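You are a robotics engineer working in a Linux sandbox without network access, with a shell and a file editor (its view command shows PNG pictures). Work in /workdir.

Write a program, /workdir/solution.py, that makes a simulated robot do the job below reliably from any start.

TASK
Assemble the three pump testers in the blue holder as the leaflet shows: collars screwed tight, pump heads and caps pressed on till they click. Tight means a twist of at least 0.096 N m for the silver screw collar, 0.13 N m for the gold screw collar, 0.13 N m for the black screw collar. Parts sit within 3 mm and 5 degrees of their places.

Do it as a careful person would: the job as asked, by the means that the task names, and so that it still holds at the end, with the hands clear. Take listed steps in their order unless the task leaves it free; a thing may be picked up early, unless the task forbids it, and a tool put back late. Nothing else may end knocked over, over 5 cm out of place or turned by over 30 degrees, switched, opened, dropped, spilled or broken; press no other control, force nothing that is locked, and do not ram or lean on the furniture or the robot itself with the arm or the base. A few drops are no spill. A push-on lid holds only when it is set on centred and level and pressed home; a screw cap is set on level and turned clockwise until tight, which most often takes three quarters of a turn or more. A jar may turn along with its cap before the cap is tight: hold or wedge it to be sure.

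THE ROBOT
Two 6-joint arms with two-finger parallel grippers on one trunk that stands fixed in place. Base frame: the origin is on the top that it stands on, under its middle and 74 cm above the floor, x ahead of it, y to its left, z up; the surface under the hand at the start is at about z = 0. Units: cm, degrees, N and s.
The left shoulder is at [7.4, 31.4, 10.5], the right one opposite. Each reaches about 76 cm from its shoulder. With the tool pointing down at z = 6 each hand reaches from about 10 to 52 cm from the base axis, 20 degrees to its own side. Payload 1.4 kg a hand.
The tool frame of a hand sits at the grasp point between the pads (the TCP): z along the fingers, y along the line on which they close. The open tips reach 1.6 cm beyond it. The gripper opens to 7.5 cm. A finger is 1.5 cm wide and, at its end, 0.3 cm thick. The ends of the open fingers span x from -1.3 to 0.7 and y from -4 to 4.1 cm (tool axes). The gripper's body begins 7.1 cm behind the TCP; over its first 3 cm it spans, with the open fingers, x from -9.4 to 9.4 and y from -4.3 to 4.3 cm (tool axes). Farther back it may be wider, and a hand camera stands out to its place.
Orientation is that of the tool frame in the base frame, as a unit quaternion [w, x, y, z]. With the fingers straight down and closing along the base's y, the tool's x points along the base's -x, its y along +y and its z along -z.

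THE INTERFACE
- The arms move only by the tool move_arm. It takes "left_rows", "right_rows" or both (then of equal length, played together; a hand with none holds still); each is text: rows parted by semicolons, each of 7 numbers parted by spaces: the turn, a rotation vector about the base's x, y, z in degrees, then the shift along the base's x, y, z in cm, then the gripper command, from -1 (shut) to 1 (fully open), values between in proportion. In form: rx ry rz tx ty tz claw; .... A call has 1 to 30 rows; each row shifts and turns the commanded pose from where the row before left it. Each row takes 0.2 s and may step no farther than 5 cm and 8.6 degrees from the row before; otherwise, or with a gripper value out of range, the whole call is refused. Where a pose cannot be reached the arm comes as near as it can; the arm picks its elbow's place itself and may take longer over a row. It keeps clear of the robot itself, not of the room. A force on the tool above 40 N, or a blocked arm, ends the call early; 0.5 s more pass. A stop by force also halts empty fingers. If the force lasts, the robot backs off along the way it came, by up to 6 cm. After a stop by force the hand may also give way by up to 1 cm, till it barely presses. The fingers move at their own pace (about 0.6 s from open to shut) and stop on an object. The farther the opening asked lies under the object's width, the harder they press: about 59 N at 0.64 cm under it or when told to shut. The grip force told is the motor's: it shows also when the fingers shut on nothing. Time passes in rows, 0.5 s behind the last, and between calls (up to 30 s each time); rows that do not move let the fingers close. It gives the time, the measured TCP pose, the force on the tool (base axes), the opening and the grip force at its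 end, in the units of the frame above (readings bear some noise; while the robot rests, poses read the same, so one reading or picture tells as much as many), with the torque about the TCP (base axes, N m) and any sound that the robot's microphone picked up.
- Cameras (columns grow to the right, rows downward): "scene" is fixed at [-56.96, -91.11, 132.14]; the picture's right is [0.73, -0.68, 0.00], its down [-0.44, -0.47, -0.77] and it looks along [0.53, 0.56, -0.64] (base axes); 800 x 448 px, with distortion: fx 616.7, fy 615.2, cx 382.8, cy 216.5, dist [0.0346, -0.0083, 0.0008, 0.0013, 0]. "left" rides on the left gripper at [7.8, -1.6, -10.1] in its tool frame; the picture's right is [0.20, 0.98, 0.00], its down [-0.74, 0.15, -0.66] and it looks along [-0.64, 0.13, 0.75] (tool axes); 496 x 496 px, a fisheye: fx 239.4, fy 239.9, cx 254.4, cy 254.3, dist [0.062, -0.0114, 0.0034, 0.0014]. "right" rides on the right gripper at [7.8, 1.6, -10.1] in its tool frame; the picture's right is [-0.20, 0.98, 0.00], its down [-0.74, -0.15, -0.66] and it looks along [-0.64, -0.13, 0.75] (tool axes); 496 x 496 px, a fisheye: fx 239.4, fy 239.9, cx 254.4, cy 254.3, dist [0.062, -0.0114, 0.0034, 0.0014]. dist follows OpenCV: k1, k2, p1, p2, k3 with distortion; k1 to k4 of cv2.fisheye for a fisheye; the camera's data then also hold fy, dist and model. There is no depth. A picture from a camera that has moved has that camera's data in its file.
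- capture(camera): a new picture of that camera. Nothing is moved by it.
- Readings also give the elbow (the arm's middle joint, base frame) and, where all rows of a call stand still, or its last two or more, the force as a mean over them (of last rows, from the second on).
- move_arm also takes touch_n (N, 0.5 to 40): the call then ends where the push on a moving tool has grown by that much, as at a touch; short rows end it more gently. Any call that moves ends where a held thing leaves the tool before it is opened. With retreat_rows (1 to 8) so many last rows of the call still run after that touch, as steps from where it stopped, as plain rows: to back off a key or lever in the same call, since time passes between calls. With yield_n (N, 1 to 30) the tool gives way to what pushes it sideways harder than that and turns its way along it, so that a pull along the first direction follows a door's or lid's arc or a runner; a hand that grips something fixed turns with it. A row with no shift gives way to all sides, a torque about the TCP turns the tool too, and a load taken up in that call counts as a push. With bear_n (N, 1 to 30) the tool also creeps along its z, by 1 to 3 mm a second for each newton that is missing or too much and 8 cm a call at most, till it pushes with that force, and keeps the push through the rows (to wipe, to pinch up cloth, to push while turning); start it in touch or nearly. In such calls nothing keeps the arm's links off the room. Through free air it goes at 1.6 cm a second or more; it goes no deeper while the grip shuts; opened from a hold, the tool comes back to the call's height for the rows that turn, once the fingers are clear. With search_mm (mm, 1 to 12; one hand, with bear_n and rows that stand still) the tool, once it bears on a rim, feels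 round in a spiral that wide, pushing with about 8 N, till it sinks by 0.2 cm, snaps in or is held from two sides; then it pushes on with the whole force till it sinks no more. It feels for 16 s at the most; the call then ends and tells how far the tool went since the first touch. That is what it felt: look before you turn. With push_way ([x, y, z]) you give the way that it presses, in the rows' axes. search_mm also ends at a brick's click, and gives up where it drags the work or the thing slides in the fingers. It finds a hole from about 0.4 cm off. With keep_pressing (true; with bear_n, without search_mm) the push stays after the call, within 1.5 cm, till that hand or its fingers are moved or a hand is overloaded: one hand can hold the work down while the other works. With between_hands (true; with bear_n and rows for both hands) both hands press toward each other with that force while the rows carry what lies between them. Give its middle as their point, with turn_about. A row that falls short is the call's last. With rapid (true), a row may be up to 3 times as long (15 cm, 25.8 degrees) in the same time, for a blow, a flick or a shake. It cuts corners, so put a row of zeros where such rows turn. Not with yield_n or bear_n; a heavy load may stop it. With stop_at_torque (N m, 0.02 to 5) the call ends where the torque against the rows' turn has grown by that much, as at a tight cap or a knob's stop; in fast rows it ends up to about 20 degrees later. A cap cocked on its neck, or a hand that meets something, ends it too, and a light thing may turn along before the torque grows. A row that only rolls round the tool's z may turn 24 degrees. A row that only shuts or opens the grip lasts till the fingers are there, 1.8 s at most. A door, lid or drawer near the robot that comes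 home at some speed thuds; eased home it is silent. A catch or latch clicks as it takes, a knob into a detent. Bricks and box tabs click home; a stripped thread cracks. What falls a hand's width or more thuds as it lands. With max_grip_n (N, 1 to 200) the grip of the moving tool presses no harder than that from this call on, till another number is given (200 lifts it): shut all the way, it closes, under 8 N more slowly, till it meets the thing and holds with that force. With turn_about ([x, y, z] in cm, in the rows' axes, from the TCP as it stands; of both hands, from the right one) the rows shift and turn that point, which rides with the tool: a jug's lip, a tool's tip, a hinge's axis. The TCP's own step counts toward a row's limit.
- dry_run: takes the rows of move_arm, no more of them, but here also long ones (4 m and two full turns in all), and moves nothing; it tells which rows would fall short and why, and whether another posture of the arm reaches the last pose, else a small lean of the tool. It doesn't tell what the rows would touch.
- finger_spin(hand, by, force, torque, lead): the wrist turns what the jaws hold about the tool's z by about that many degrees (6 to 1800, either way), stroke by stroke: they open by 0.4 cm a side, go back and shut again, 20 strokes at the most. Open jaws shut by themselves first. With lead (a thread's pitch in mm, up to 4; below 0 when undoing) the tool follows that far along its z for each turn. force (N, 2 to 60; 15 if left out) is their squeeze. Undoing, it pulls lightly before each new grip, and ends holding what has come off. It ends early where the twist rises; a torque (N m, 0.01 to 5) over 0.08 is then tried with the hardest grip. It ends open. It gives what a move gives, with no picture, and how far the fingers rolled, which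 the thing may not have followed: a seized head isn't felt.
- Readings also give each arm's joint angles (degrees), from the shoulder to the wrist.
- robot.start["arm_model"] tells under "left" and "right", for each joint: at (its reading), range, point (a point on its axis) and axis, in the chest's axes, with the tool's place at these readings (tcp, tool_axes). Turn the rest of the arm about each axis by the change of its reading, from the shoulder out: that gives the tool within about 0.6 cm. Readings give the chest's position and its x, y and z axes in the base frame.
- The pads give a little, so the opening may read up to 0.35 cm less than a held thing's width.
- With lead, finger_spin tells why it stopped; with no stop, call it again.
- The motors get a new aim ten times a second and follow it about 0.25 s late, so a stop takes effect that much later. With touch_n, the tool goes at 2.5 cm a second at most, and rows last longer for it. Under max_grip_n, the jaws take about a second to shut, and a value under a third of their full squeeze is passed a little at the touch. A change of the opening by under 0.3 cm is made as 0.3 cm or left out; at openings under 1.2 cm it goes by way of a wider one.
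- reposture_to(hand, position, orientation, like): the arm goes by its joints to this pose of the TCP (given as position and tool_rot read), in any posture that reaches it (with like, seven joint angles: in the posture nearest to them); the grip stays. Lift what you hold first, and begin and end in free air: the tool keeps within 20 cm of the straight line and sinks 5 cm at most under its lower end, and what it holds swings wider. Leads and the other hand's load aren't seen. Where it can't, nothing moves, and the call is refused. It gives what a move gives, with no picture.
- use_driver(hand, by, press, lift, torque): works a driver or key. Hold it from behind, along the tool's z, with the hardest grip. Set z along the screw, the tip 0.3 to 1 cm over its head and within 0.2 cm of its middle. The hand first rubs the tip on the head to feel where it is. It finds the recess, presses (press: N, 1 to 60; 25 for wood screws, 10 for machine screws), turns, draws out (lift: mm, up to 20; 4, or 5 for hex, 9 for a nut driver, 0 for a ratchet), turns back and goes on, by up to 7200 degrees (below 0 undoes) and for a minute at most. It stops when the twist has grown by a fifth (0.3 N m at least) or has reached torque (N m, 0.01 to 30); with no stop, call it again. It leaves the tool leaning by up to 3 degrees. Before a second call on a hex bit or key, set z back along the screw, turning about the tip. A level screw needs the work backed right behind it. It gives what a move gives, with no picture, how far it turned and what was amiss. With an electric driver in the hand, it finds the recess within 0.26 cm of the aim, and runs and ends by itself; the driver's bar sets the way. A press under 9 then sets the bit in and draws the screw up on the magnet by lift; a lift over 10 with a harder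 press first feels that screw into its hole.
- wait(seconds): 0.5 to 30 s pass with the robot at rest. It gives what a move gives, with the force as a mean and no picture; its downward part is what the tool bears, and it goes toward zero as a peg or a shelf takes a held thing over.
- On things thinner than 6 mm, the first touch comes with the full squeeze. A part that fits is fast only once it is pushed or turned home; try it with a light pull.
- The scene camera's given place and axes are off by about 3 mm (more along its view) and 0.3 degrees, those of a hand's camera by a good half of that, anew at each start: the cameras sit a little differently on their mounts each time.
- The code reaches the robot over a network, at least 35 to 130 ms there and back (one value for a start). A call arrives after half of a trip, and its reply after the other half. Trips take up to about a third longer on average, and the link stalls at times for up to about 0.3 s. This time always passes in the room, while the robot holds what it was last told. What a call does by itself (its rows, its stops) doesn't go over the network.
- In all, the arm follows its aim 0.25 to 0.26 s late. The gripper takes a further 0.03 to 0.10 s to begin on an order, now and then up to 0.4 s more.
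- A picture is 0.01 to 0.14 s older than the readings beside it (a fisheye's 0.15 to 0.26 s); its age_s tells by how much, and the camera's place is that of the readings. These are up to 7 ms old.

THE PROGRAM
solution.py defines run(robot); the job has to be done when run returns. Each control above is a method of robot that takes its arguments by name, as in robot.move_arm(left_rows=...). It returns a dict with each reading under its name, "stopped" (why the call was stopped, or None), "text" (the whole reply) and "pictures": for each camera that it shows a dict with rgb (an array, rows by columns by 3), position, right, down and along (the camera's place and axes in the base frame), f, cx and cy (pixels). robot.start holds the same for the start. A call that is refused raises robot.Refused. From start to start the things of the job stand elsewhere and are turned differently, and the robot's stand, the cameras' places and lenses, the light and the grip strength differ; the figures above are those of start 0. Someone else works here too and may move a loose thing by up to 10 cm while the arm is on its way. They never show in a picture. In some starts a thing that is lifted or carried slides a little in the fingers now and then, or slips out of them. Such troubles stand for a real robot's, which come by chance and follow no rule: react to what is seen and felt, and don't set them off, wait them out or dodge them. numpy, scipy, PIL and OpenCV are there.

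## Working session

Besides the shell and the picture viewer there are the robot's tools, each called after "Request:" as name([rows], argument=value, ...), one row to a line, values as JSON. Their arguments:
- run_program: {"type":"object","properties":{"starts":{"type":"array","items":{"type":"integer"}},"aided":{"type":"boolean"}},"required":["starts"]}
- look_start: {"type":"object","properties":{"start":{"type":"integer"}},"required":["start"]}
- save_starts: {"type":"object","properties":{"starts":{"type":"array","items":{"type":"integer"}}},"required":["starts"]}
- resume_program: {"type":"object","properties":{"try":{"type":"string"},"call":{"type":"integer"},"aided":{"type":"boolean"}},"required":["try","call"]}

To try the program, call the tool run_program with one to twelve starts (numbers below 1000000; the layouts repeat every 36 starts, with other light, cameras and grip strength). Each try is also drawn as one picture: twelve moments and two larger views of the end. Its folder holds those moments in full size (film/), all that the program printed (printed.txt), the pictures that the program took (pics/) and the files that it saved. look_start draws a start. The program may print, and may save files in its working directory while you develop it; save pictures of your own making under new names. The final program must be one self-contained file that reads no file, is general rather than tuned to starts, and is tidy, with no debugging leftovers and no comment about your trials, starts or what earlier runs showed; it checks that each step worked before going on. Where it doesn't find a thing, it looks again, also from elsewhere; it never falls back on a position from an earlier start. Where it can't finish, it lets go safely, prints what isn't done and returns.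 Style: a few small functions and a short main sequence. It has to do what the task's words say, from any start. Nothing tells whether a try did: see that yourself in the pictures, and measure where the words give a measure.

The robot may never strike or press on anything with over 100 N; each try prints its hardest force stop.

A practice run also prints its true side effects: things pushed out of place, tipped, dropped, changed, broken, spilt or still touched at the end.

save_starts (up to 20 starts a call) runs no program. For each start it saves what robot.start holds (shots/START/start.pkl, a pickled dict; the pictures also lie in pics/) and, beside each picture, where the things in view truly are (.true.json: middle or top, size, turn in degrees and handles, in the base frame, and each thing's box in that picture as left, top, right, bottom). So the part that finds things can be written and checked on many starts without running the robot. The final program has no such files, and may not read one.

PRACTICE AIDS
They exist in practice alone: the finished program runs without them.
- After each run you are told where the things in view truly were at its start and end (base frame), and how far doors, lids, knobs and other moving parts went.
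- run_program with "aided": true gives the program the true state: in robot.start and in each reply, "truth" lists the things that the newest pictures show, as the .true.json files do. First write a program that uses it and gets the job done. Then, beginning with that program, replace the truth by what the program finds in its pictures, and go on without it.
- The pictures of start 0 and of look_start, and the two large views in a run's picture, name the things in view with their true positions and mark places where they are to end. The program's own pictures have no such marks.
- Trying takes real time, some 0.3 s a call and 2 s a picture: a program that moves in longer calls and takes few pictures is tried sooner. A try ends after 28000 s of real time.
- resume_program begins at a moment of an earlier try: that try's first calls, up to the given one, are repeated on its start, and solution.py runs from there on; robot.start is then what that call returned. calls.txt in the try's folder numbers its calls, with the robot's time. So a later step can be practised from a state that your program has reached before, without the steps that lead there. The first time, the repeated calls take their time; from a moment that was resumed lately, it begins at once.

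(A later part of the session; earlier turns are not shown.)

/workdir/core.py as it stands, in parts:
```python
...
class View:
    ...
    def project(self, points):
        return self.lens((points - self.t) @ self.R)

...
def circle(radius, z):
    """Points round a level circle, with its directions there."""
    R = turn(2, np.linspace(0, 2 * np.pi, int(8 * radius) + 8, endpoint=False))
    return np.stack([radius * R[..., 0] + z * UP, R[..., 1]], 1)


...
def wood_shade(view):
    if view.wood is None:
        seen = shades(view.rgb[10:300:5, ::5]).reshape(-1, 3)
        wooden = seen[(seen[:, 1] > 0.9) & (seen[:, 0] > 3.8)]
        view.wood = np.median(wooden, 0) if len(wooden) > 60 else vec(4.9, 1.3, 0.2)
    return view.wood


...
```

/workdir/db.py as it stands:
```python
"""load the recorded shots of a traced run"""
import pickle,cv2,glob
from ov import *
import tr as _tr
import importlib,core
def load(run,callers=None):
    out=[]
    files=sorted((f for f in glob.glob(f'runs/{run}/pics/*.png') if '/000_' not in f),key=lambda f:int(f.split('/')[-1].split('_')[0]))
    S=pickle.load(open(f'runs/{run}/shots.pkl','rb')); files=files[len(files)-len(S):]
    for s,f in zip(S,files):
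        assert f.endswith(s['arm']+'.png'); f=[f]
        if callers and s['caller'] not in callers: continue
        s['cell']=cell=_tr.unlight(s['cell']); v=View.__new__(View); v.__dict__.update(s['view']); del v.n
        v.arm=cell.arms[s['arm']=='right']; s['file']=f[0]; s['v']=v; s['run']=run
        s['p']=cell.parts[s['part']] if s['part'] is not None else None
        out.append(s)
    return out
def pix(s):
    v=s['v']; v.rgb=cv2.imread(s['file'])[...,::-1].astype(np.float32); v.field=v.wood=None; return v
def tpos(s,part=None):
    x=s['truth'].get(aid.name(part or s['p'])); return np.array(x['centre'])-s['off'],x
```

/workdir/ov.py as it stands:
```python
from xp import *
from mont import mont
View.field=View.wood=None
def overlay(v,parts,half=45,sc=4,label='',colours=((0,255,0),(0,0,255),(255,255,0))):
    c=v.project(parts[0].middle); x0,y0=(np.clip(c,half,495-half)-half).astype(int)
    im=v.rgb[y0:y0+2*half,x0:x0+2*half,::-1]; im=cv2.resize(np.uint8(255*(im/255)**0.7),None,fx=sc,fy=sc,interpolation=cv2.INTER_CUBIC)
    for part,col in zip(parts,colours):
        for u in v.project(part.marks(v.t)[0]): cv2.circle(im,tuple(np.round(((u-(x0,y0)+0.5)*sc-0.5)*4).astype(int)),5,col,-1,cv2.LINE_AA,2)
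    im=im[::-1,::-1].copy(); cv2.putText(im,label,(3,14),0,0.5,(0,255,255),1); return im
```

View /workdir/runs/041_start115/film.png

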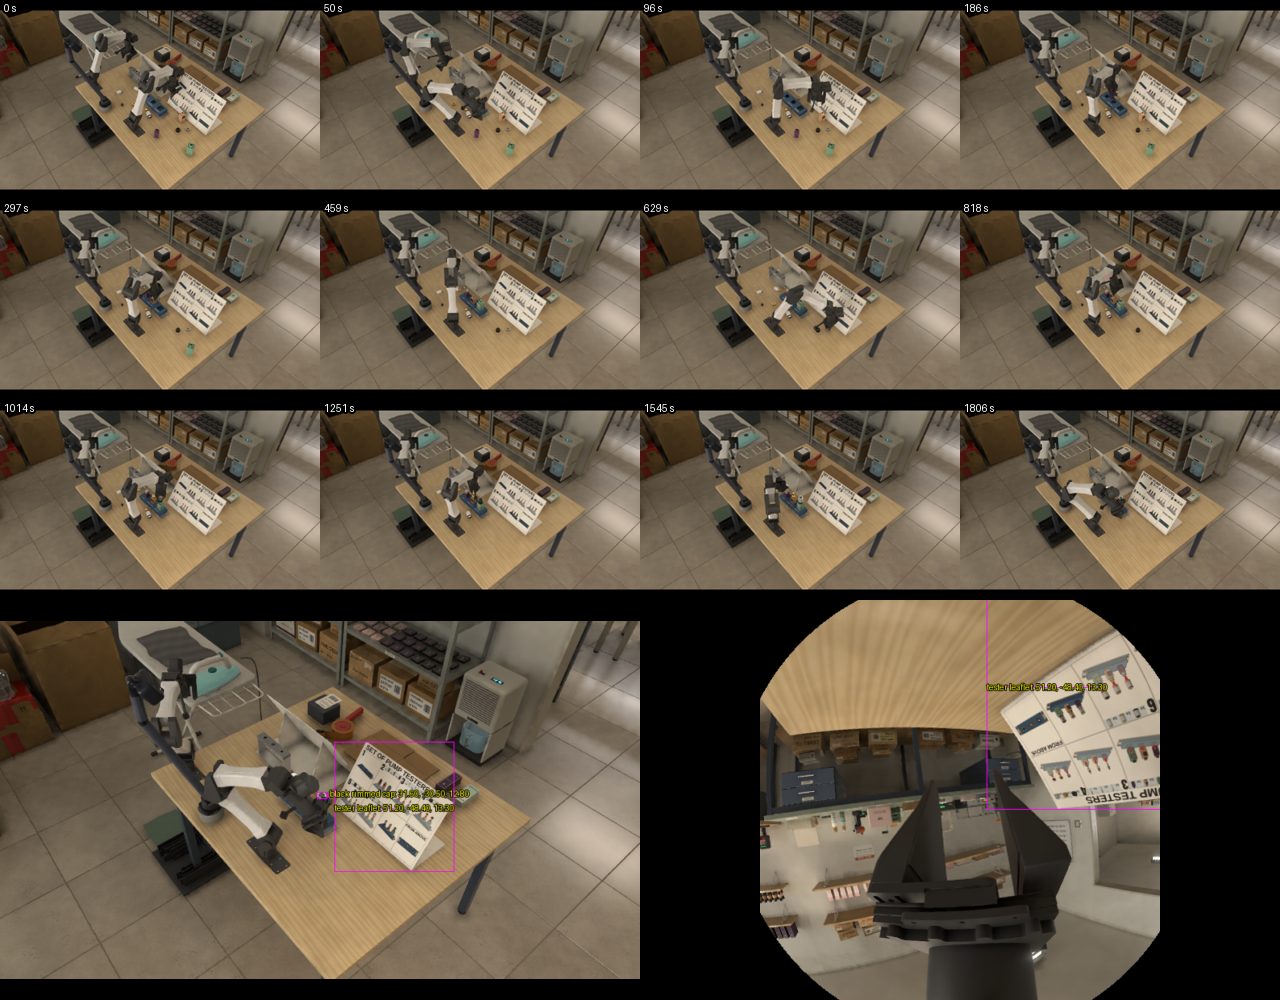

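```bash
cd /workdir && cat seg.py; for s in 112 129 108 114 107 115; do echo == $s; grep -n -B7 -A1 "Trying again" runs/041_start$s/trace.txt | grep -v "settle\|line \|push\|dry " | grep -v "click" | cut -c1-230 | grep "PICK\|fit\|Trying\|grip\|FOUND"; grep "FOUND" runs/041_start$s/trace.txt; done
```

```text
import sys,re
run,name=sys.argv[1],sys.argv[2]
pat=sys.argv[3] if len(sys.argv)>3 else 'PICK|HOLD|GAUGE|PECK|COAX|INSERTED|DONE|SLID|Trying|lean|fit |PRESS|grip pick|lower touch'
on=False
for l in open(f'runs/{run}/trace.txt'):
    if 'PICK' in l: on=f'PICK {name}' in l
    if on and re.search(pat,l): print(re.sub(r' +',' ',l.replace(name,'')).rstrip()[:170])
== 112
541-[623 988]   fit shows foundation collar score 0.54 paint 0.61 moved [ 0.01 -0.03  0.07] rot [0. 0. 0.] T-B [ 0.04 -0.07 -0.05] (along -0.03 across -0.08) tilt 0/0
543-[623 988] PICK cleanser collar left at [37.25 11.71  0.9 ] grasp 0 pitch 10 spin 352 score 0.44  T-B [0.16 0.05 0.  ] tilt 0/0
546-[627 992]   fit <genexpr> cleanser collar score 0.00 paint 0.00 moved [-0.38 -0.88  0.  ] rot [0. 0. 0.] T-B [0.54 0.93 0.  ] (along -0.42 across 0.99) tilt 0/0
547:[627 992] Trying again: the cleanser collar is not where it was.
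583-[694 1061] FOUND cleanser collar [37.25 11.71  0.9 ] T-B [0.16 0.05 0.  ] tilt 0/0
584-[694 1061] PICK cleanser collar left at [37.25 11.71  0.9 ] grasp 0 pitch 10 spin 352 score 0.26  T-B [0.16 0.05 0.  ] tilt 0/0
588-[700 1101]   fit <genexpr> cleanser collar score 0.00 paint 0.00 moved [-1.63 -1.63  0.  ] rot [0. 0. 0.] T-B [1.79 1.68 0.  ] (along -1.57 across 1.88) tilt 0/0
589:[700 1101] Trying again: the cleanser collar is not where it was.
625-[767 1166] FOUND cleanser collar [37.25 11.71  0.9 ] T-B [0.16 0.05 0.  ] tilt 0/0
626-[767 1166] PICK cleanser collar left at [37.25 11.71  0.9 ] grasp 0 pitch 10 spin 15 score 0.21  T-B [0.16 0.05 0.  ] tilt 0/0
630-[773 1207]   fit <genexpr> cleanser collar score 0.00 paint 0.00 moved [-1.63 -1.63  0.  ] rot [0. 0. 0.] T-B [1.79 1.68 0.  ] (along -2.16 across 1.16) tilt 0/0
631:[773 1207] Trying again: the cleanser collar is not where it was.
[694 1061] FOUND cleanser collar [37.25 11.71  0.9 ] T-B [0.16 0.05 0.  ] tilt 0/0
[767 1166] FOUND cleanser collar [37.25 11.71  0.9 ] T-B [0.16 0.05 0.  ] tilt 0/0
[1038 1533] FOUND cleanser collar [37.25 11.71  0.9 ] T-B [0.16 0.05 0.  ] tilt 0/0
== 129
536-[638 990]   fit shows foundation collar score 0.53 paint 0.55 moved [0.06 0.06 0.03] rot [0. 0. 0.] T-B [-0.07 -0.1  -0.13] (along -0.04 across -0.11) tilt 0/0
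538-[638 990] PICK cleanser collar right at [ 46.   -41.71   0.9 ] grasp 0 pitch 20 spin 7 score 0.94  T-B [ 0.26 -0.15  0.  ] tilt 0/0
542-[644 999]   fit <genexpr> cleanser collar score 0.04 paint 0.00 moved [-1.5   0.65  0.  ] rot [0. 0. 0.] T-B [-1.74 -6.2   0.  ] (along 2.52 across -5.93) tilt 0/0
543:[644 999] Trying again: the cleanser collar is not where it was.
876-[1021 1584]    grip press (0, 36) w 2.81 f 30.5
1027-[1177 1870]    grip release (4.2,) w 4.22 f 0.1
1029-[1178 1872] PICK foundation cap left at [23.89 41.78  1.6 ] grasp 0 pitch 55 spin 352 score 0.94  T-B [-1.43 -0.63  0.  ] tilt 90/90
1032-[1182 1876]   fit <genexpr> foundation cap score 0.63 paint 0.75 moved [-1.38 -0.4   0.  ] rot [ 0.  -0.  -0.7] T-B [-0.06 -0.23  0.  ] (along 0.21 across 0.10) tilt 90/90
1034:[1182 1876] Trying again: the foundation cap lies otherwise than thought.
[677 1030] FOUND cleanser collar [ 42.5  -47.21   0.9 ] T-B [ 0.26 -0.05  0.  ] tilt 0/0
== 108
591-[688 1076]   fit shows cleanser collar score 0.60 paint 0.57 moved [0.08 0.1  0.04] rot [0. 0. 0.] T-B [-0.07 -0.13  0.01] (along -0.06 across -0.14) tilt 0/0
593-[688 1076] PICK foundation collar left at [ 39.   -12.69   0.9 ] grasp 0 pitch 25 spin 278 score 0.87  T-B [-0.06  0.    0.  ] tilt 0/0
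596-[692 1080]   fit <genexpr> foundation collar score 0.03 paint 0.00 moved [0.22 1.18 0.  ] rot [0. 0. 0.] T-B [-2.08  5.62  0.  ] (along 5.86 across -1.23) tilt 0/0
597:[692 1080] Trying again: the foundation collar is not where it was.
[727 1118] FOUND foundation collar [37.   -5.94  0.9 ] T-B [0.14 0.05 0.  ] tilt 0/0
== 114
802-[867 1269] PICK cleanser head left at [12.5  25.58  0.8 ] grasp 0 pitch -20 spin 15 score 0.43  T-B [ 0.16 -0.35  0.  ] tilt 0/0
805-[871 1277]   fit <genexpr> cleanser head score 0.78 paint 0.88 moved [ 0.2  -0.42  0.  ] rot [0. 0. 0.] T-B [-0.05  0.07  0.  ] (along 0.03 across 0.08) tilt 0/0
808-[884 1294]    grip pick (0, 55) w 0.0 f 46.8
809:[884 1294] Trying again: the fingers do not hold the cleanser head.
992-[1022 1320] PICK cleanser head left at [12.7  25.16  0.8 ] grasp 3 pitch -10 spin 0 score 0.20 RELAY [16.18 44.46  0.8 ] T-B [-0.85 -5.73  0.  ] tilt 0/0
995-[1026 1370]   fit <genexpr> cleanser head score 0.04 paint 0.01 moved [1.63 0.89 0.  ] rot [0. 0. 0.] T-B [-2.48 -6.62  0.  ] (along 2.33 across -6.45) tilt 0/0
996:[1026 1370] Trying again: the cleanser head is not where it was.
[1057 1405] FOUND cleanser head [11.75 19.33  0.8 ] T-B [0.11 0.1  0.  ] tilt 0/0
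== 107
275-[360 486]    grip pick (0, 35) w 1.62 f 30.0
277-[362 487]   fit measure_hold serum bottle score 0.39 paint 0.51 moved [ 0.29  0.37 -0.  ] rot [0. 0. 0.] T-B [-0.25 -0.17  0.  ] (along 0.30 across 0.00) tilt 0/0
280:[363 489] Trying again: no free way for the left arm.
284:[366 502] Trying again: no free way for the left arm.
904-[998 1520] PICK cleanser cap right at [ 41.5  -35.39   1.74] grasp 0 pitch -55 spin 180 score 0.52  T-B [0.33 0.1  0.06] tilt 90/90
908-[1004 1529]   fit <genexpr> cleanser cap score 0.28 paint 0.07 moved [0.19 0.11 0.  ] rot [-0.    0.    1.17] T-B [ 0.15 -0.01  0.06] (along -0.15 across 0.02) tilt 90/90
909:[1004 1529] Trying again: the cleanser cap is not where it was.
[1037 1559] FOUND cleanser cap [ 41.75 -35.39   1.74] T-B [0.08 0.1  0.06] tilt 90/90
== 115
818-[933 1411]    grip press (0, 36) w 3.34 f 39.6
927-[1049 1597]    grip press (0, 36) w 2.78 f 32.7
955-[1074 1633]    grip release (3.9400000000000004,) w 3.94 f 0.0
958-[1075 1635] PICK foundation cap right at [31.25 -0.05  1.59] grasp 0 pitch 75 spin 352 score 0.61  T-B [-0.01  0.    0.01] tilt 90/90
961-[1079 1639]   fit <genexpr> foundation cap score 0.09 paint 0.01 moved [-0.33  0.81  0.  ] rot [-0. -0. -5.] T-B [0.03 4.79 0.01] (along -4.51 across -1.60) tilt 90/90
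962:[1079 1639] Trying again: the foundation cap is not where it was.
[1096 1656] FOUND foundation cap [31.    5.45  1.59] T-B [-0.06  0.1   0.01] tilt 90/90
```

```bash
cd /workdir && cat src/e_sight.py; sed -n 140,335p src/c_cell.py
```

```text
# ---------------------------------------------------------------- seeing the parts

# Shades (see below) of the bottles, of the metal and plastic parts and of the holder, less those of the wood.
PAINTS = {"serum": (-0.8, -1.05, -1.6), "foundation": (-0.2, 0.5, -0.15), "cleanser": (-0.3, -1.4, 0.8),
          "silver": (-0.15, -0.7, -0.17), "gold": (-0.45, 1.5, 0.63), "black": (-1.2, -0.75, -0.22),
          "wood": (-0.1, 0, 0), "blue": (-0.7, -2.9, -0.2)}
PAINT_SPREAD = vec(0.4, 0.4, 0.22)
MOTIONS = np.eye(6)


def shades(rgb):
    """Brightness, redness over blueness, and greenness, on a logarithmic scale."""
    return np.log(rgb + 8) @ np.float32([[1, 9, -7], [1, 0, 14], [1, -9, -7]]) / 3


def edge_field(view):
    """How sharply an edge stands out at each pixel, as a vector at twice the edge's angle."""
    if view.field is None:
        image = cv2.GaussianBlur(shades(view.rgb) * np.float32([1, 0.4, 0.3]), (0, 0), 0.7)
        gx, gy = (cv2.Scharr(image, cv2.CV_32F, *order) / 32 for order in ((1, 0), (0, 1)))
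        energy = cv2.GaussianBlur((gx * gx + gy * gy).sum(2), (0, 0), 2.5) + 0.025 ** 2
        view.field = np.dstack([(gy * gy - gx * gx).sum(2), -2 * (gx * gy).sum(2)]) / energy[..., None]
    return view.field


def wood_shade(view):
    if view.wood is None:
        seen = shades(view.rgb[10:300:5, ::5]).reshape(-1, 3)
        wooden = seen[(seen[:, 1] > 0.9) & (seen[:, 0] > 3.8)]
        view.wood = np.median(wooden, 0) if len(wooden) > 60 else vec(4.9, 1.3, 0.2)
    return view.wood


def edge_fit(part, view, motions, hiding=()):
    """How well the part's edges agree with a picture after each small motion (shift, turn)."""
    points, ways = part.marks(view.t)
    shown = visible(view, points, hiding)
    if shown.sum() < 8:
        return np.zeros(len(motions))
    points, ways = points[shown], ways[shown]
    way = unit(view.project(points + 0.01 * ways) - view.project(points))
    doubled = np.c_[way[:, 0] ** 2 - way[:, 1] ** 2, 2 * way[:, 0] * way[:, 1]]
    moved = (points - part.middle) @ exp(motions[:, 3:]).transpose(0, 2, 1) + part.middle + motions[:, None, :3]
    fits = np.tanh(0.6 * (sample(edge_field(view), view.project(moved)) * doubled).sum(-1))
    return fits.sum(1) / max(len(points), len(shown) / 2)


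def fit(part, view, ranges, steps, hiding=()):
    """The part moved, by up to the given motions either way, to where it fits a picture best; and how well."""
    ranges = np.array(ranges)
    for _ in range(3):
        motions = grid(*[np.linspace(-1, 1, n) for n in steps]) @ ranges
        scores = edge_fit(part, view, motions, hiding)
        part = part.moved(motions[scores.argmax()])
        ranges, steps = ranges * 1.5 / (np.array(steps)[:, None] - 1), [5] * len(steps)
    return part, scores.max()


def paint_shares(view, paint, points):
    """For each point, the chance that what shows there has the paint."""
    seen = shades(sample(view.rgb, view.project(points))) - wood_shade(view)
    likeness = 1 / (1 + norm((seen[:, None] - np.float32(list(PAINTS.values()))) / PAINT_SPREAD) ** 2) ** 2
    return likeness[:, list(PAINTS).index(paint)] / likeness.sum(1)


def paint_fit(part, view, hiding=()):
    """How well a picture shows the part's own colours at its place, and wood beside it (0 to 1)."""

    def share(paint, points):
        points = points[~behind(hiding, view.t, points)]
        return paint_shares(view, paint, points).mean() if len(points) else 0.4

    ring = circle(part.sections()[0][0] + 1.2, 0)[:, 0] + part.middle * vec(1, 1, 0)
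    beside_it = share("wood", ring[np.argsort(norm(ring - view.t))[:len(ring) // 2]])
    return np.prod([share(*patch) ** 0.5 for patch in part.patches(view.t)]) * (0.65 + 0.35 * beside_it)


def label_evidence(bottle, view, hiding):
    """How much a picture speaks for the labels, with their red strips, being on the bottle's x faces."""
    r, evidence = bottle.tester.width / 2, 0.0
    strips = grid(bottle.tester.height - 4.6 + vec(-0.4, 0, 0.4, 1.3), np.linspace(0.7 - r, r - 0.7, 7), [r])[:, ::-1]
    for k, R in enumerate(bottle.R @ turn(2, np.arange(4) * np.pi / 2)):
        points = strips @ R.T + bottle.p
        facing = unit(view.t - points[10]) @ R[:, 0]
        if facing > 0.2 and visible(view, points, hiding).mean() > 0.8:
            red, green, _ = np.log(sample(view.rgb, view.project(points)) + 8).T
            redness = np.median((red - green).reshape(4, 7), 1)
            evidence += (-1) ** k * facing * np.clip((redness[:3].max() - redness[3] - 0.2) / 0.15, -1, 2)
    return evidence


def band_evidence(cap, view, hiding):
    """How much a picture speaks for the band round the cap's open end being where its pose has it."""
    ring = circle(cap.sections()[0][0], 0)[:, 0] @ cap.R.T
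    facing = ring[np.argsort(ring @ (cap.p - view.t))[:7]]
    points = cap.p + facing + vec(0.55, 1.5, 3.5, 4.45)[:, None, None] * cap.R[:, 2]
    if visible(view, points.reshape(-1, 3), hiding).mean() < 0.9:
        return 0.0
    steps = np.minimum(norm(np.diff(shades(sample(view.rgb, view.project(points))), axis=0)), 0.8).mean(1)
    return 8 * (steps[0] - steps[2]) * norm(np.cross(unit(view.t - cap.middle), cap.R[:, 2])) ** 4


def orient(cell, part, views):
    """Settles which faces of a bottle bear the labels, or which end of a cap is open."""
    test = {"bottle": label_evidence, "cap": band_evidence}.get(part.kind)
    hiding, evidence = cell.furniture() + cell.part_solids([part]), min(part.sureness, 1.5)
    for view in best_views(views, part.middle, hiding, 8) if test else ():
        seen, score = fit(part, view, 0.6 * MOTIONS[:2], (9, 9), hiding)
        evidence += test(seen, view, hiding) * np.clip(3 * score, 0, 1) * 25 / norm(view.t - part.p)
    if evidence < 0:
        part.go(part.moved(np.r_[0, 0, 0, part.R[:, 2] * np.pi / 2 if part.kind == "bottle" else part.R[:, 0] * np.pi]))
    part.sureness = abs(evidence)


def oddness(views, xs, ys):
    """A map of how unlike bare wood the table looks in all pictures that show it."""
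    points = np.stack(np.broadcast_arrays(xs[:, None], ys, 0.9), -1)
    total, weight = np.zeros((2, len(xs), len(ys)))
    for view in views:
        seen = shades(sample(cv2.GaussianBlur(view.rgb, (0, 0), 0.8), view.project(points)))
        wooden = np.float32(norm((seen - wood_shade(view)) / vec(0.55, 0.6, 0.3)) < 1)[..., None]
        around = cv2.blur(seen * wooden, (31, 31)) / (cv2.blur(wooden, (31, 31))[..., None] + 1e-6)
        quality = sight(view.arm, view.R[None], view.t[None], points.reshape(-1, 3)).reshape(total.shape)
        total += quality * np.log(cv2.blur(np.minimum(norm(seen - around), 0.6), (3, 3)) + 0.02)
        weight += quality
    return np.float32(np.exp(total / (weight + 1e-9)) * (weight > 0.05))


def table_map(cell, views):
    xs, ys = np.arange(2, 56, 0.25), cell.holder[1] + np.arange(-58, 57, 0.25)
    return oddness(views, xs, ys), grid(xs, ys, [0.3]).reshape(len(xs), len(ys), 3)


def find_fixtures(cell):
    """Fits the leaflet's foot and the plates of the robot's stand to where the bare wood ends."""
    odd, points = table_map(cell, cell.views)

    def level(poses, xs, ys):
        at = grid(xs, ys, [0]) @ turn(2, -poses[:, 2]) + poses[:, None] * vec(1, 1, 0)
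        return np.minimum(sample(odd, 4 * (at - points[0, 0])[..., 1::-1]), 0.5).mean(1)

    poses = grid(np.arange(2, 20, 0.4), np.arange(-32, -15, 0.5), np.arange(-12, 13) * DEG) + cell.holder
    width, depth = np.arange(-20.8, 21, 1.3), (0.5, 2, 3.5, 5)
    front = 2 * level(poses, (-0.45, 1.2), width) - level(poses, [-2.05], width)
    sides = level(poses, depth, (-20.3, 20.3)) - level(poses, depth, (-22.5, 22.5))
    cell.leaflet = poses[np.argmax(front + sides / 2)]
    poses, width = grid(np.arange(-3, 3, 0.1), [0], [0]), np.r_[21:40:1.5, -39:-20:1.5]
    cell.stand = poses[np.argmax(level(poses, (9.1, 9.4), width) - level(poses, (10.2, 10.5), width))]


def odd_spots(cell, views, known):
    """Places on the table where something lies that is none of the known solids."""
    odd, points = table_map(cell, views)
    taken = np.min([solid.distance(points) for solid in known], 0) < 0.9
    odd[taken] = 0.05
    blobs = cv2.GaussianBlur(odd, (0, 0), 2) + cv2.GaussianBlur(odd, (0, 0), 5) - 1.5 * cv2.GaussianBlur(odd, (0, 0), 11)
    peaks = (blobs == maximum_filter(blobs, 15)) & (blobs > 0.1) & ~taken
    return points[peaks][np.argsort(-blobs[peaks])][:45]


def painted_spots(cell, part, views, known):
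    """The places on the table at which the pictures agree best on the part's paint."""
    xs, ys = np.arange(2, 56, 0.5), cell.holder[1] + np.arange(-58, 57, 0.5)
    paint, height = (part.tester.bottle, 2.5) if part.kind == "bottle" else (part.tester.colour, 0.9)
    points = grid(xs, ys, [height])
    total, weight = np.zeros((2, len(points)))
    for view in views:
        quality = sight(view.arm, view.R[None], view.t[None], points)[0]
        total += quality * paint_shares(view, paint, points)
        weight += quality
    free = np.min([solid.distance(points) for solid in known], 0) > 0.7
    share = cv2.GaussianBlur((free * total / (weight + 0.3)).reshape(len(xs), -1), (0, 0), height)
    peaks = np.flatnonzero((share == maximum_filter(share, 7)) & (share > 0.15))
    return points[peaks[np.argsort(-share.flat[peaks])[:4]]]


def best_views(views, point, hiding, count=5):
    worth = [sight(view.arm, view.R[None], view.t[None], point[None])[0, 0] / norm(view.t - point) for view in views]
    ranked = (views[i] for i in np.argsort(worth)[::-1] if worth[i] > 0)
    return list(islice((view for view in ranked if not behind(hiding, view.t, point[None])[0]), count))


def weigh(part, views, reach, hiding):
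    """The part shifted to where it fits several pictures best, each with some slack; and how well."""
    offsets = np.arange(-reach, reach + 0.01, 0.25)
    motions = grid(offsets, offsets) @ MOTIONS[:2]
    slack = 0.25 * norm(motions[:, None] - motions) ** 2
    fits = np.array([edge_fit(part, view, motions, hiding) - slack for view in views])
    weights = [1 / norm(view.t - part.p) for view in views]
    scores = np.average(fits.max(2), 0, weights)
    best = scores.argmax()
    paints = [paint_fit(part.moved(motions[i]), view, hiding) for i, view in zip(fits[:, best].argmax(1), views)]
    return part.moved(motions[best]), (scores[best] + 0.45 * np.average(paints, 0, weights)) * (1 - 0.3 / len(views))


def recognise(part, spot, views, stances, hiding):
    """The best pose for a part near a spot on the table, and its score."""
    guesses = [part.resting(spot, R) for R in stances]
    if np.mean([paint_shares(view, *list(guesses[0].patches(view.t))[1]) for view in views]) < 0.12:
        return None, 0.0
    best = max((weigh(guess, views[:3], 1.5, hiding) for guess in guesses), key=lambda found: found[1])[0]
    turns = (-10, -5, 0, 5, 10) if part.kind == "bottle" or abs(best.R[2, 2]) < 0.5 else (0,)
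    return max((weigh(best.moved(MOTIONS[5] * a * DEG), views, 1, hiding) for a in turns), key=lambda found: found[1])


def find_parts(cell, parts, views, upset=False, enough=0.36):
    """Gives poses to those parts that the pictures show on the table."""
    known, found, places = cell.furniture() + cell.part_solids(parts), [], []
    hints = [(spot, parts) for spot in odd_spots(cell, views, known)]
    hints += [(spot, [part]) for part in parts for spot in painted_spots(cell, part, views, known)]
    for spot, likely in hints:
        near = best_views(views, vec(*spot[:2], 1.3), known)
        hiding = [solid for solid in known if solid.distance(spot + UP) < 4]
        found += [(*recognise(part, spot, near, part.stances(upset), hiding), part) for part in likely if near]
    found = [(guess, score * 0.75 ** sum(norm(guess.middle - place) < 1.5 for place in part.missed), part)
             for guess, score, part in found if score > 0.25 and min(solid.distance(guess.middle * vec(1, 1, 0.1)) for solid in known) > 0.6]
    for guess, score, part in sorted(found, key=lambda entry: -entry[1]):
        place = next((place for place in places if norm(guess.middle - next(iter(place.values()))[0].middle) < 3), None)
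        if place is None:
            places.append(place := {})
        place.setdefault(part, (guess, score))
    scores = np.array([[place.get(part, (None, 0))[1] for place in places] for part in parts])
    for i, j in zip(*linear_sum_assignment(scores, maximize=True)):
        if scores[i, j] > enough:
            parts[i].go(places[j][parts[i]][0])
            orient(cell, parts[i], views)
        hull = corners[cv2.convexHull(np.float32(corners[:, :2] / corners[:, 2:]), returnPoints=False)[:, 0]]
        sides = unit(np.cross(hull, np.roll(hull, 1, 0)))
        return 120 * (rays @ (sides.T * np.sign(sides @ corners.mean(0)))).min(1)

    x = np.zeros(6)
    for robust in (20, 5, 1):
        x = solve(outside, x, sigma, np.zeros(6), robust, 5)[0]
    return x


def fit_holder(cell, view, sigma, x=np.zeros(6), reaches=(4, 2.5, 2.5)):
    """Nudges a view's pose onto the edges of the holder's top; gives the nudge and the edge points that fit."""
    p, R = cell.frame()
    marks = HOLDER_MARKS @ R.T + np.array([p, np.zeros(3), np.zeros(3)])
    marks = marks[visible(view, marks[:, 0], cell.part_solids())]
    if len(marks) < 30:
        return x, []
    for reach in reaches:
        at, normal = edge_normals(view, in_camera(marks, *nudged(view, x)))
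        colours = profiles(view.rgb, at, normal, reach)
        top = np.median(colours[:, -8:], 1)
        change = norm(colours - top[:, None])
        offset, strength = steepest((change[:, :-6] - change[:, 6:])[:, 5:-5], reach)
        good = (strength > 4) & (blueness(top) > 0.08)
        edges = np.c_[(marks[:, 0] - p) @ R, at + offset[:, None] * normal, normal][good]
        x = solve(lambda x: edge_misses(view, *nudged(view, x), edges, (p, R)) / 0.4,
                  x, sigma, np.zeros(6), reach / 2.5, 3)[0]
    return x, edges[np.abs(edge_misses(view, *nudged(view, x), edges, (p, R))) < 0.6]


def edge_misses(view, Rc, t, edges, frame):
    """Pixels by which points of a thing miss their edges; rows of `edges` are (point, pixel, normal)."""
    seen = view.lens((edges[:, :3] @ frame[1].T + frame[0] - t) @ Rc)
    return ((seen - edges[:, 3:5]) * edges[:, 5:]).sum(1)


def behind(solids, eye, points):
    """Which points are hidden from an eye by solids."""
    line = points[None] if eye is None else eye + np.linspace(0.1, 0.97, 40)[:, None, None] * (points - eye)
    hidden = np.zeros(len(points), bool)
    for solid in solids:
        hidden |= (solid.distance(line) < 0.15).any(0)
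    return hidden


def past_hand(arm, width, X):
    """Which points (in the frame of the arm's camera) are in the picture and not behind the hand."""
    t, M = arm.camera_mount()
    balls = hand_balls(arm.side, width)[len(BOOM):]
    centres = (balls[:, :3] - t) @ M
    apart = np.arccos(np.clip(unit(X) @ unit(centres).T, -1, 1)) - np.arcsin(balls[:, 3] / norm(centres))
    framed = (unit(X)[..., 2] > 0.45) & (np.abs(unit(X)[..., :2]).max(-1) < 0.815)
    return framed & ((apart > 0.015) | (norm(X)[..., None] < norm(centres) - balls[:, 3])).all(-1)


def visible(view, points, hiding):
    return past_hand(view.arm, view.width, (points - view.t) @ view.R) & ~behind(hiding, view.t, points)


def matching_rays(views):
    """Rows (i, j, ray in view i, ray in view j) for the features that pairs of views share."""
    features, rows = [], [np.zeros((0, 8))]
    for view in views:
        grey = cv2.cvtColor(np.uint8(view.rgb), cv2.COLOR_RGB2GRAY)
        points, looks = cv2.SIFT_create(600, contrastThreshold=0.02).detectAndCompute(grey, None)
        rays = view.rays(np.array([point.pt for point in points]) - 0.25)
        clear = past_hand(view.arm, view.width, 60 * rays)
        features.append((rays[clear], unit(looks[clear])))
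    for i, j in combinations(range(len(views)), 2):
        unlike = 1 - features[i][1] @ features[j][1].T
        best, second = np.partition(unlike, 1, 1)[:, :2].T
        a, b = features[i][0], features[j][0][unlike.argmin(1)]
        u, v = a @ views[i].R.T, b @ views[j].R.T
        good = (best < 0.56 * second) & (np.abs(skew(u, v, views[i].t - views[j].t)) < 1.5 * DEG) & ((u * v).sum(1) > 0.7)
        if good.sum() >= 4:
            rows.append(np.c_[np.tile([i, j], (len(a), 1)), a, b][good][:40])
    return np.vstack(rows)


def skew(u, v, baseline):
    """The angle by which rays from two eyes miss each other."""
    a, b = np.cross(unit(baseline), u), np.cross(unit(baseline), v)
    return (a * v).sum(1) / np.sqrt((a * a + b * b).sum(1) + 1e-9)


def calibrate(cell, matches=np.zeros((0, 8))):
    """Fits both arms' calibrations and the holder's pose to its edges and to matching features."""
    motors = np.array([view.motors for view in cell.views])
    i, j = matches[:, :2].T.astype(int)

    def cameras(x):
        Rc, t = np.zeros((len(motors), 3, 3)), np.zeros((len(motors), 3))
        for arm, calibration in zip(cell.arms, x[3:].reshape(2, -1)):
            own = np.array([view.arm is arm for view in cell.views])
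            Rc[own], t[own] = arm.camera(motors[own], calibration)
        return Rc, t

    def misses(x):
        Rc, t = cameras(x)
        u, v = (np.einsum("nij,nj->ni", Rc[k], ray) for k, ray in ((i, matches[:, 2:5]), (j, matches[:, 5:])))
        return np.concatenate([skew(u, v, t[i] - t[j]) / (0.3 * DEG)] + [
            edge_misses(view, Rc[k], t[k], view.edges[::3], cell.frame(x[:3])) / 1.2
            for k, view in enumerate(cell.views) if len(view.edges)])

    x = np.r_[cell.holder, cell.arms[0].calibration, cell.arms[1].calibration]
    sigma = np.r_[2, 2, 0.3 * DEG, CALIBRATION_SIGMA, CALIBRATION_SIGMA]
    for robust in (30, 4, 1):
        x = solve(misses, x, sigma, np.r_[x[:2], 0, CALIBRATION_MEAN, CALIBRATION_MEAN], robust, 2)[0]
    cell.holder = x[:3]
    for arm, calibration in zip(cell.arms, x[3:].reshape(2, -1)):
        arm.calibration = calibration
    for view, Rc, t in zip(cell.views, *cameras(x)):
        view.R, view.t = Rc, t


def sight_holder(cell, view):
    """Finds the holder's edges in a picture taken from a pose that may be well off."""
    sigma = np.repeat([3 * DEG, 1.2], 3)
    fits = [fit_holder(cell, view, sigma, x, (8, 5, 3, 2.5, 2.5))[1] for x in (np.zeros(6), fit_blue_patch(cell, view, sigma))]
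    edges = max(fits, key=len)
    view.edges = edges if len(edges) >= 120 else []
    return len(view.edges) > 0


def viewpoints(cell, arm, margin, useful):
    """Free tool poses at random for which `useful` holds, with the poses of the camera there."""
    r, bearing, z, yaw, tilt = RANDOM.uniform((14, -1.75, 13, -1.7, -0.1), (60, 1.75, 36, 1.7, 1.2), (40000, 5)).T
    p = np.c_[r * np.cos(bearing), r * np.sin(bearing), z] + arm.shoulder * vec(1, 1, 0)
    R = attitude(bearing + yaw, tilt)
    t, M = arm.camera_mount()
    poses = p, R, R @ M, p + R @ t
    kept = np.flatnonzero(arm.slack(inverse(arm.shoulder, p, R)) > 3 * DEG)
    kept = kept[useful(poses[2][kept], poses[3][kept])][:1200]
    kept = kept[arm.clearance(inverse(arm.shoulder, p[kept], R[kept]), cell.solids(arm)) > margin] if len(kept) else kept
    return [values[kept] for values in poses]


def calibrate_arm(cell, arm, wanted=6):
    """Looks at the holder from postures as unlike each other as can be."""
    centre, axes = cell.frame()
    corners = HOLDER_CORNERS[1::2] @ axes.T + centre

    def shows_holder(Rc, t):
        rays = unit((corners - t[:, None]) @ Rc)
        return ((rays[..., 2] > 0.58) & (rays[..., 1] < -0.13)).all(1) & (t[:, 2] > 0.5 * norm(t - centre))

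    p, R, _, t = viewpoints(cell, arm, 3.4, shows_holder)
    distance = norm(t - centre)
    q = inverse(arm.shoulder, p, R) * vec(1, 1, 1, 1, 1, 0.6)
    novelty, seen = np.full(len(q), 1.5), 0
    for _ in range(2 * wanted if len(q) else 0):
        i = np.argmax(novelty - 0.03 * distance)
        novelty = np.minimum(novelty, norm(q - q[i]))
        cell.go(arm, p[i], R[i])
        cell.views.append(arm.look())
        if sight_holder(cell, cell.views[-1]):
            seen += 1
            calibrate(cell)
        if seen == wanted:
            break
    if seen < 3:
        raise Trouble(f"the {arm.name} camera cannot make out the holder")


def table_points(cell, arm):
    """Points all over the arm's half of the table."""
    points = grid(np.arange(2, 52, 3.0), cell.holder[1] + np.arange(-57, 56, 3.0), [1.0])
    return points[points[:, 1] * arm.side > -4]


def sight(arm, Rc, t, points):
    """How well points show (0 to 1) from poses of an arm's camera, if only its hand is in the way."""
    X = (points - t[:, None]) @ Rc
    rays = unit(X)
    clear = (rays[..., 1] < -0.12) & (rays[..., 2] > 0.52) & (np.abs(rays[..., :2]).max(-1) < 0.8)
    return clear * np.clip((t[:, None, 2] / norm(X) - 0.35) * 3, 0, 1) * np.clip((62 - norm(X)) / 25, 0, 1)


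def survey(cell, arm, points, views):
    """Adds to the views till they show the points well from two sides, as far as the arm can."""
    fixed = cell.furniture() + cell.part_solids()
    points = points[~behind(fixed, None, points)]
    p, R, Rc, t = viewpoints(cell, arm, 2.6, lambda Rc, t: sight(arm, Rc, t, points[::9]).sum(1) > 0.5)
    quality = sight(arm, Rc, t, points)
    for _ in range(8 if len(p) else 0):
        need = np.full(len(points), 2.2)
        for view in views:
            need -= sight(view.arm, view.R[None], view.t[None], points)[0] * ~behind(fixed, view.t, points)
        apart = np.min([norm(t - view.t) for view in views], 0, initial=10) / 10
        gain = np.minimum(quality, np.maximum(need, 0)) @ np.maximum(need, 0) * apart
        i = np.argmax(gain)
        if gain[i] < 0.015 * len(points):
            break
        quality[i] = 0
        cell.go(arm, p[i], R[i])
        views.append(arm.look())
```

```bash
cd /workdir && awk -F'[][ ]' '$2>=773 && $2<=1075' runs/041_start112/trace.txt | grep -v "dry \|leave\|settle\|look\|travel" | cut -c1-220 | head -30; grep -c "leave" runs/041_start112/trace.txt; python3 - <<'E'
import db
from db import *
S=load('041_start112',['approach'])
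import cv2
ims=[]
for s in S:
    if 620<s['n']<1100 and str(s['p'])=='cleanser collar':
        v=pix(s); im=cv2.imread(s['file']); p=s['p']; px=v.project(p.middle); cv2.circle(im,tuple(int(x) for x in px),25,(0,0,255),1); ims.append(im); print(s['n'],v.t)
cv2.imwrite('v/a.png',np.hstack(ims))
E
```

```text
[773 1207]   fit <genexpr> cleanser collar score 0.00 paint 0.00 moved [-1.63 -1.63  0.  ] rot [0. 0. 0.] T-B [1.79 1.68 0.  ] (along -2.16 across 1.16) tilt 0/0
[773 1207] Trying again: the cleanser collar is not where it was.
[774 1210]    line lift [37.18 11.78 11.69] f 0 miss [-0.17 -0.09  0.18] rot [ 0.38  0.49 -0.3 ] F [-2.9  1.2 -2.4] w 4.31 
[774 1210] SEARCH cleanser collar
[1038 1533] FOUND cleanser collar [37.25 11.71  0.9 ] T-B [0.16 0.05 0.  ] tilt 0/0
[1038 1533] PICK cleanser collar left at [37.25 11.71  0.9 ] grasp 0 pitch -5 spin 345 score 0.18 RELAY [26.03 -4.62  0.9 ] T-B [0.16 0.05 0.  ] tilt 0/0
[1042 1567]   fit <genexpr> cleanser collar score 0.46 paint 0.30 moved [-0.12  0.15  0.  ] rot [0. 0. 0.] T-B [ 0.28 -0.1   0.  ] (along -0.30 across -0.03) tilt 0/0
[1046 1577]    grip pick (0, 55) w 2.88 f 55.2
[1048 1578]   fit measure_hold cleanser collar score 0.06 paint 0.11 moved [-0.18  0.05  0.  ] rot [0. 0. 0.] T-B [ 0.48 -0.1  -0.  ] (along -0.49 across 0.03) tilt 0/0
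[1048 1578]   HOLD cleanser collar held [-0.1   0.    2.54] T-B [ 0.3  -0.05 -0.  ] (along -0.30 across 0.03) tilt 0/0
[1049 1580]    line lift [37.23 11.79  6.53] f 0 miss [-0.18  0.06  0.2 ] rot [ 0.48 -0.19  0.21] F [ 3.8 -2.8  0.4] w 2.88 
[1053 1584]   still carry cleanser collar T-B [ 0.13 -0.03 -0.14] (along -0.12 across 0.06) tilt 1/1
[1056 1592]    lower set_down -> 0.17 at [-0.19 -0.03  0.17] F [-2.3  3.   1. ] TRUE [ -4.17 -15.13  -9.9 ] tilt 1
[1057 1592]    push release f 0 at [26.31 -4.81  2.74] miss [-0.07  0.01 -0.04] rot [0.04 0.25 0.02] F [ 1.2 -3.9  0.3] w 2.88 
[1058 1594]    grip release (4.08,) w 4.09 f 0.1
[1059 1596]    line lift [26.26 -4.84  6.75] f 0 miss [-0.09  0.26  0.2 ] rot [ 0.2   0.13 -0.26] F [ 2.6 -4.3 -0.2] w 4.09 
[1059 1596] PICK cleanser collar left at [26.16 -4.75  0.9 ] grasp 0 pitch 15 spin 0 score 0.99  T-B [ 0.15 -0.09  0.  ] tilt 0/0
[1063 1600]   fit <genexpr> cleanser collar score 0.65 paint 0.83 moved [ 0.2  -0.15  0.  ] rot [0. 0. 0.] T-B [-0.05  0.06  0.  ] (along 0.07 across 0.04) tilt 0/0
[1066 1607]    grip pick (0, 55) w 2.91 f 54.8
[1068 1608]   fit measure_hold cleanser collar score 0.67 paint 0.83 moved [ 0.03  0.1  -0.  ] rot [0. 0. 0.] T-B [-0.14 -0.04 -0.  ] (along 0.12 across -0.09) tilt 0/0
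[1068 1608]   HOLD cleanser collar held [0.44 0.1  2.42] T-B [-0.15 -0.04  0.  ] (along 0.13 across -0.09) tilt 0/0
[1069 1610]    line lift [26.14 -4.92  6.45] f 0 miss [0.02 0.03 0.19] rot [ 0.09 -0.25  0.17] F [-1.   1.6 -2.1] w 2.91 
[1073 1614]   still carry cleanser collar T-B [-0.39 -0.08  0.06] (along 0.39 across -0.08) tilt 1/1
[1074 1616]    grip insert (0, 55) w 2.91 f 55.3
0
627 [27.7  11.73 15.71]
700 [27.86 11.51 15.62]
773 [28.43  7.98 15.9 ]
1042 [30.32 12.23 17.97]
1063 [16.03 -2.66 14.05]
```

View /workdir/v/a.png

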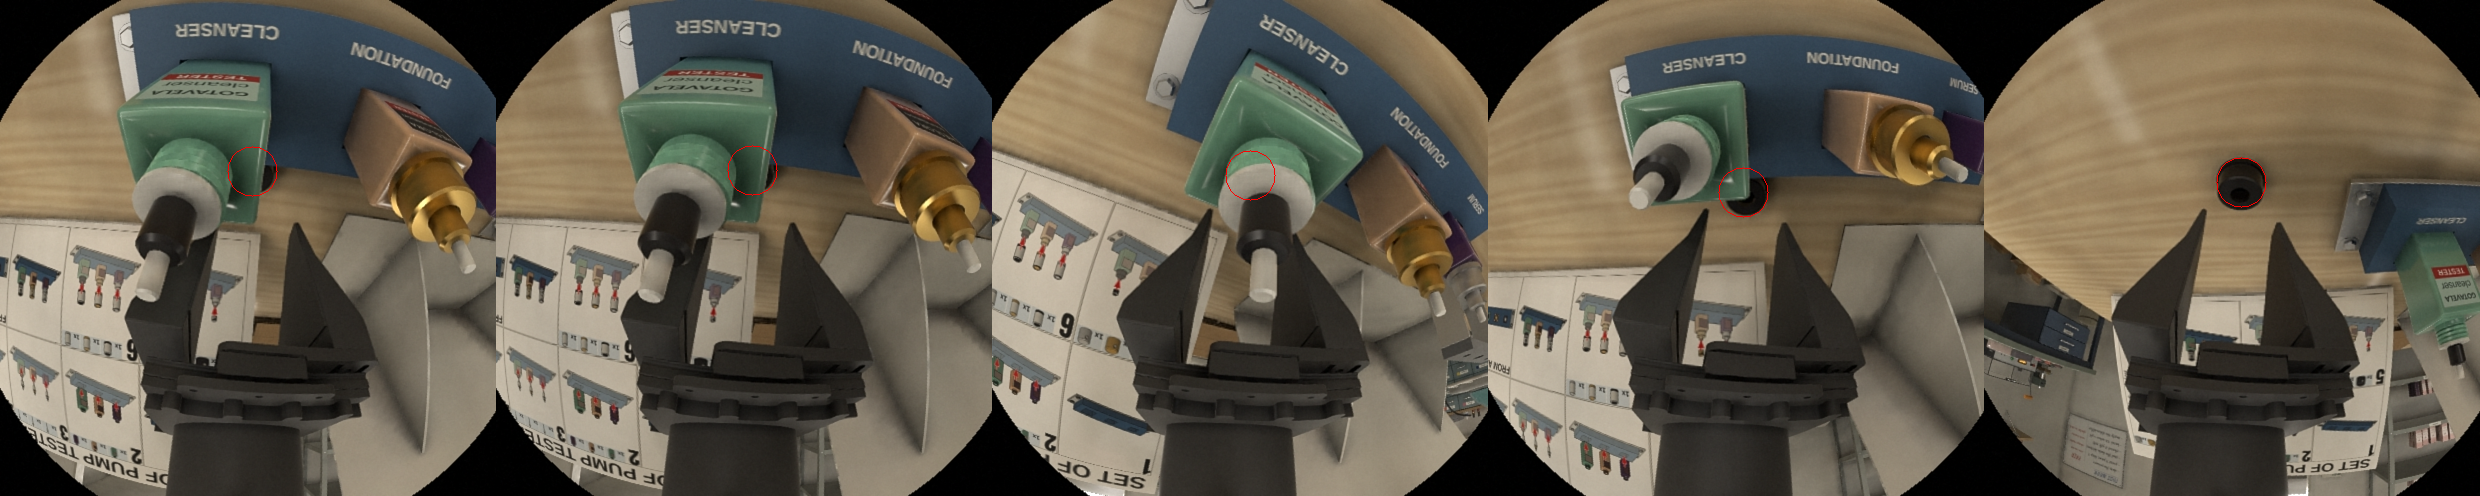

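```bash
cd /workdir && sed -n '802,810p' runs/041_start114/trace.txt | cut -c1-200; awk -F'[][ ]' '$2>=340 && $2<=385' runs/041_start107/trace.txt | grep -v "leave\|look" | cut -c1-200 | head -40; python3 - <<'E'
import db
from db import *
import cv2
ims=[]
for run,lo,hi in (('041_start107',1000,1050),('041_start114',868,875),('041_start107',340,364)):
  for s in load(run,['approach']):
    if lo<s['n']<hi:
        v=pix(s); im=cv2.imread(s['file']); p=s['p']; px=v.project(p.middle); cv2.circle(im,tuple(int(x) for x in px),25,(0,0,255),1); ims.append(im); print(s['n'],v.t,wood_shade(v))
cv2.imwrite('v/a.png',np.hstack(ims))
E
```

```text
[867 1269] PICK cleanser head left at [12.5  25.58  0.8 ] grasp 0 pitch -20 spin 15 score 0.43  T-B [ 0.16 -0.35  0.  ] tilt 0/0
[869 1276]    travel left [12.8  25.66  5.95] miss [-0.21 -0.15 -0.4 ] q [ -5.   -13.71 137.27  75.39  98.51 -21.2 ]
[871 1277] look approach left
[871 1277]   fit <genexpr> cleanser head score 0.78 paint 0.88 moved [ 0.2  -0.42  0.  ] rot [0. 0. 0.] T-B [-0.05  0.07  0.  ] (along 0.03 across 0.08) tilt 0/0
[873 1280]    settle approach [13.   25.24  5.95] miss [-0.02  0.1  -0.15] rot [-0.33 -0.19 -0.01] lines 1 bias [ 0.15 -0.29  0.78 -0.51  0.13 -0.12]
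[883 1292]    settle approach [13.   25.24  1.95] miss [ 0.14 -0.02 -0.11] rot [-0.11 -0.27  0.24] lines 5 bias [-0.05 -0.23  1.   -1.    0.44 -0.29]
[884 1294]    grip pick (0, 55) w 0.0 f 46.8
[884 1294] Trying again: the fingers do not hold the cleanser head.
[885 1295]    push release f 0 at [12.85 25.43  2.05] miss [ 0.   -0.02 -0.01] rot [-0.02 -0.03 -0.1 ] F [ 0.9 -1.5  2.3] w 0.0 
[343 448] PICK serum bottle left at [ 13.   -21.89   4.1 ] grasp 1 pitch -30 spin 225 score 0.47 RELAY [18.8  57.81  4.1 ] T-B [ 0.03 -0.2   0.  ] tilt 0/0
[345 465]    travel left [ 13.37 -21.63  13.38] miss [-0.3  -0.13 -1.14] q [ -69.46   48.01   41.7    79.6   117.89 -105.8 ]
[347 466]   fit <genexpr> serum bottle score 0.57 paint 0.74 moved [-0.11 -0.39  0.  ] rot [0.  0.  0.7] T-B [0.14 0.19 0.  ] (along -0.23 across 0.08) tilt 0/0
[347 466]   orient serum bottle 1.5
[349 471]    settle approach [ 13.26 -22.02  13.38] miss [ 0.1   0.14 -0.07] rot [ 0.27 -0.05  0.08] lines 2 bias [-0.06  0.17  0.79 -0.8   0.21 -0.17]
[359 484]    settle approach [ 13.26 -22.02   8.38] miss [ 0.01  0.01 -0.31] rot [ 0.32 -0.04 -0.06] lines 5 bias [-0.1   1.   -0.13 -0.   -1.   -0.08]
[360 486]    grip pick (0, 35) w 1.62 f 30.0
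[362 487]   fit measure_hold serum bottle score 0.39 paint 0.51 moved [ 0.29  0.37 -0.  ] rot [0. 0. 0.] T-B [-0.25 -0.17  0.  ] (along 0.30 across 0.00) tilt 0/0
[362 487]   HOLD serum bottle held [-4.19  0.14  7.56] T-B [-0.07 -0.04 -0.02] (along 0.08 across 0.00) tilt 0/0
[363 489]    line lift [ 13.22 -22.04  13.67] f 0 miss [-0.35 -0.59  1.17] rot [-1.78  1.11 -0.15] F [-4.7 11.  -3.3] w 1.62 
[363 489] Trying again: no free way for the left arm.
[364 501]    line lift [ 13.4  -21.72  13.87] f 0 miss [-0.33 -0.62  1.45] rot [-2.17  0.66 -0.33] F [ 1.8 -3.4  0. ] w 1.62 
[366 502]   still back_off serum bottle T-B [-0.02  0.03 -0.06] (along 0.00 across 0.03) tilt 5/4
[366 502] Trying again: no free way for the left arm.
[367 514]    line lift [ 13.64 -21.41  13.07] f 0 miss [-0.29 -0.54  0.96] rot [-1.8   0.8  -0.15] F [ 2.  -2.   0.2] w 1.62 
[369 515]   still back_off serum bottle T-B [ 0.03  0.01 -0.06] (along -0.03 across -0.02) tilt 6/6
[371 517]    travel left [ 31.06 -11.26  13.64] miss [-0.16 -0.92  2.14] q [-45.05  45.79  51.49  81.7  117.42 -96.1 ]
[373 518]   still carry serum bottle T-B [-0.25 -0.19  0.03] (along 0.30 across 0.07) tilt 4/4
[376 526]    settle set_down [ 30.93 -11.44   9.33] miss [ 0.09 -0.1   0.5 ] rot [-0.64 -0.09  0.13] lines 3 bias [-0.13 -0.06 -0.43 -0.17  0.48 -0.  ]
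[377 528]    lower set_down -> -0.13 at [-0.07 -0.11 -0.13] F [-3.8  2.5 -0.7] TRUE [ 23.06 -24.23  -0.6 ] tilt 1
[378 529]    push release f 0 at [ 30.95 -11.46   8.62] miss [ 0.05  0.04 -0.03] rot [0.02 0.02 0.07] F [-0.2  0.9 -0.4] w 1.62 
[379 530]    grip release (4.62,) w 4.64 f 0.0
[379 530]    REGAIN release [0.06 0.03 0.02 0.01 0.   0.  ]
[381 535]    line release [ 31.   -11.43   8.6 ] f 0 miss [-0.02 -0.05  0.03] rot [0.15 0.02 0.17] F [-4.6  3.6 -1.5] w 4.64 
[382 537]    line lift [ 31.02 -11.37  12.56] f 0 miss [-0.09  0.06  0.11] rot [0.13 0.29 0.33] F [-3.   2.3 -1.9] w 4.64 
[382 537] PICK serum bottle left at [ 30.94 -11.32   4.1 ] grasp 0 pitch 25 spin 180 score 0.87  T-B [-0.11 -0.27  0.  ] tilt 0/0
[384 540]    travel left [ 30.57 -11.35  10.82] miss [-0.06 -0.02 -0.73] q [-63.    45.75  41.87  80.99  67.2  -66.2 ]
1004 [ 28.   -31.54  10.94] [4.67 1.1  0.31]
1045 [ 5.19 43.82 10.69] [4.66 1.26 0.31]
871 [ 9.9  23.17 18.52] [4.63 1.37 0.43]
347 [ 12.86 -23.48  26.81] [4.9  1.17 0.26]
```

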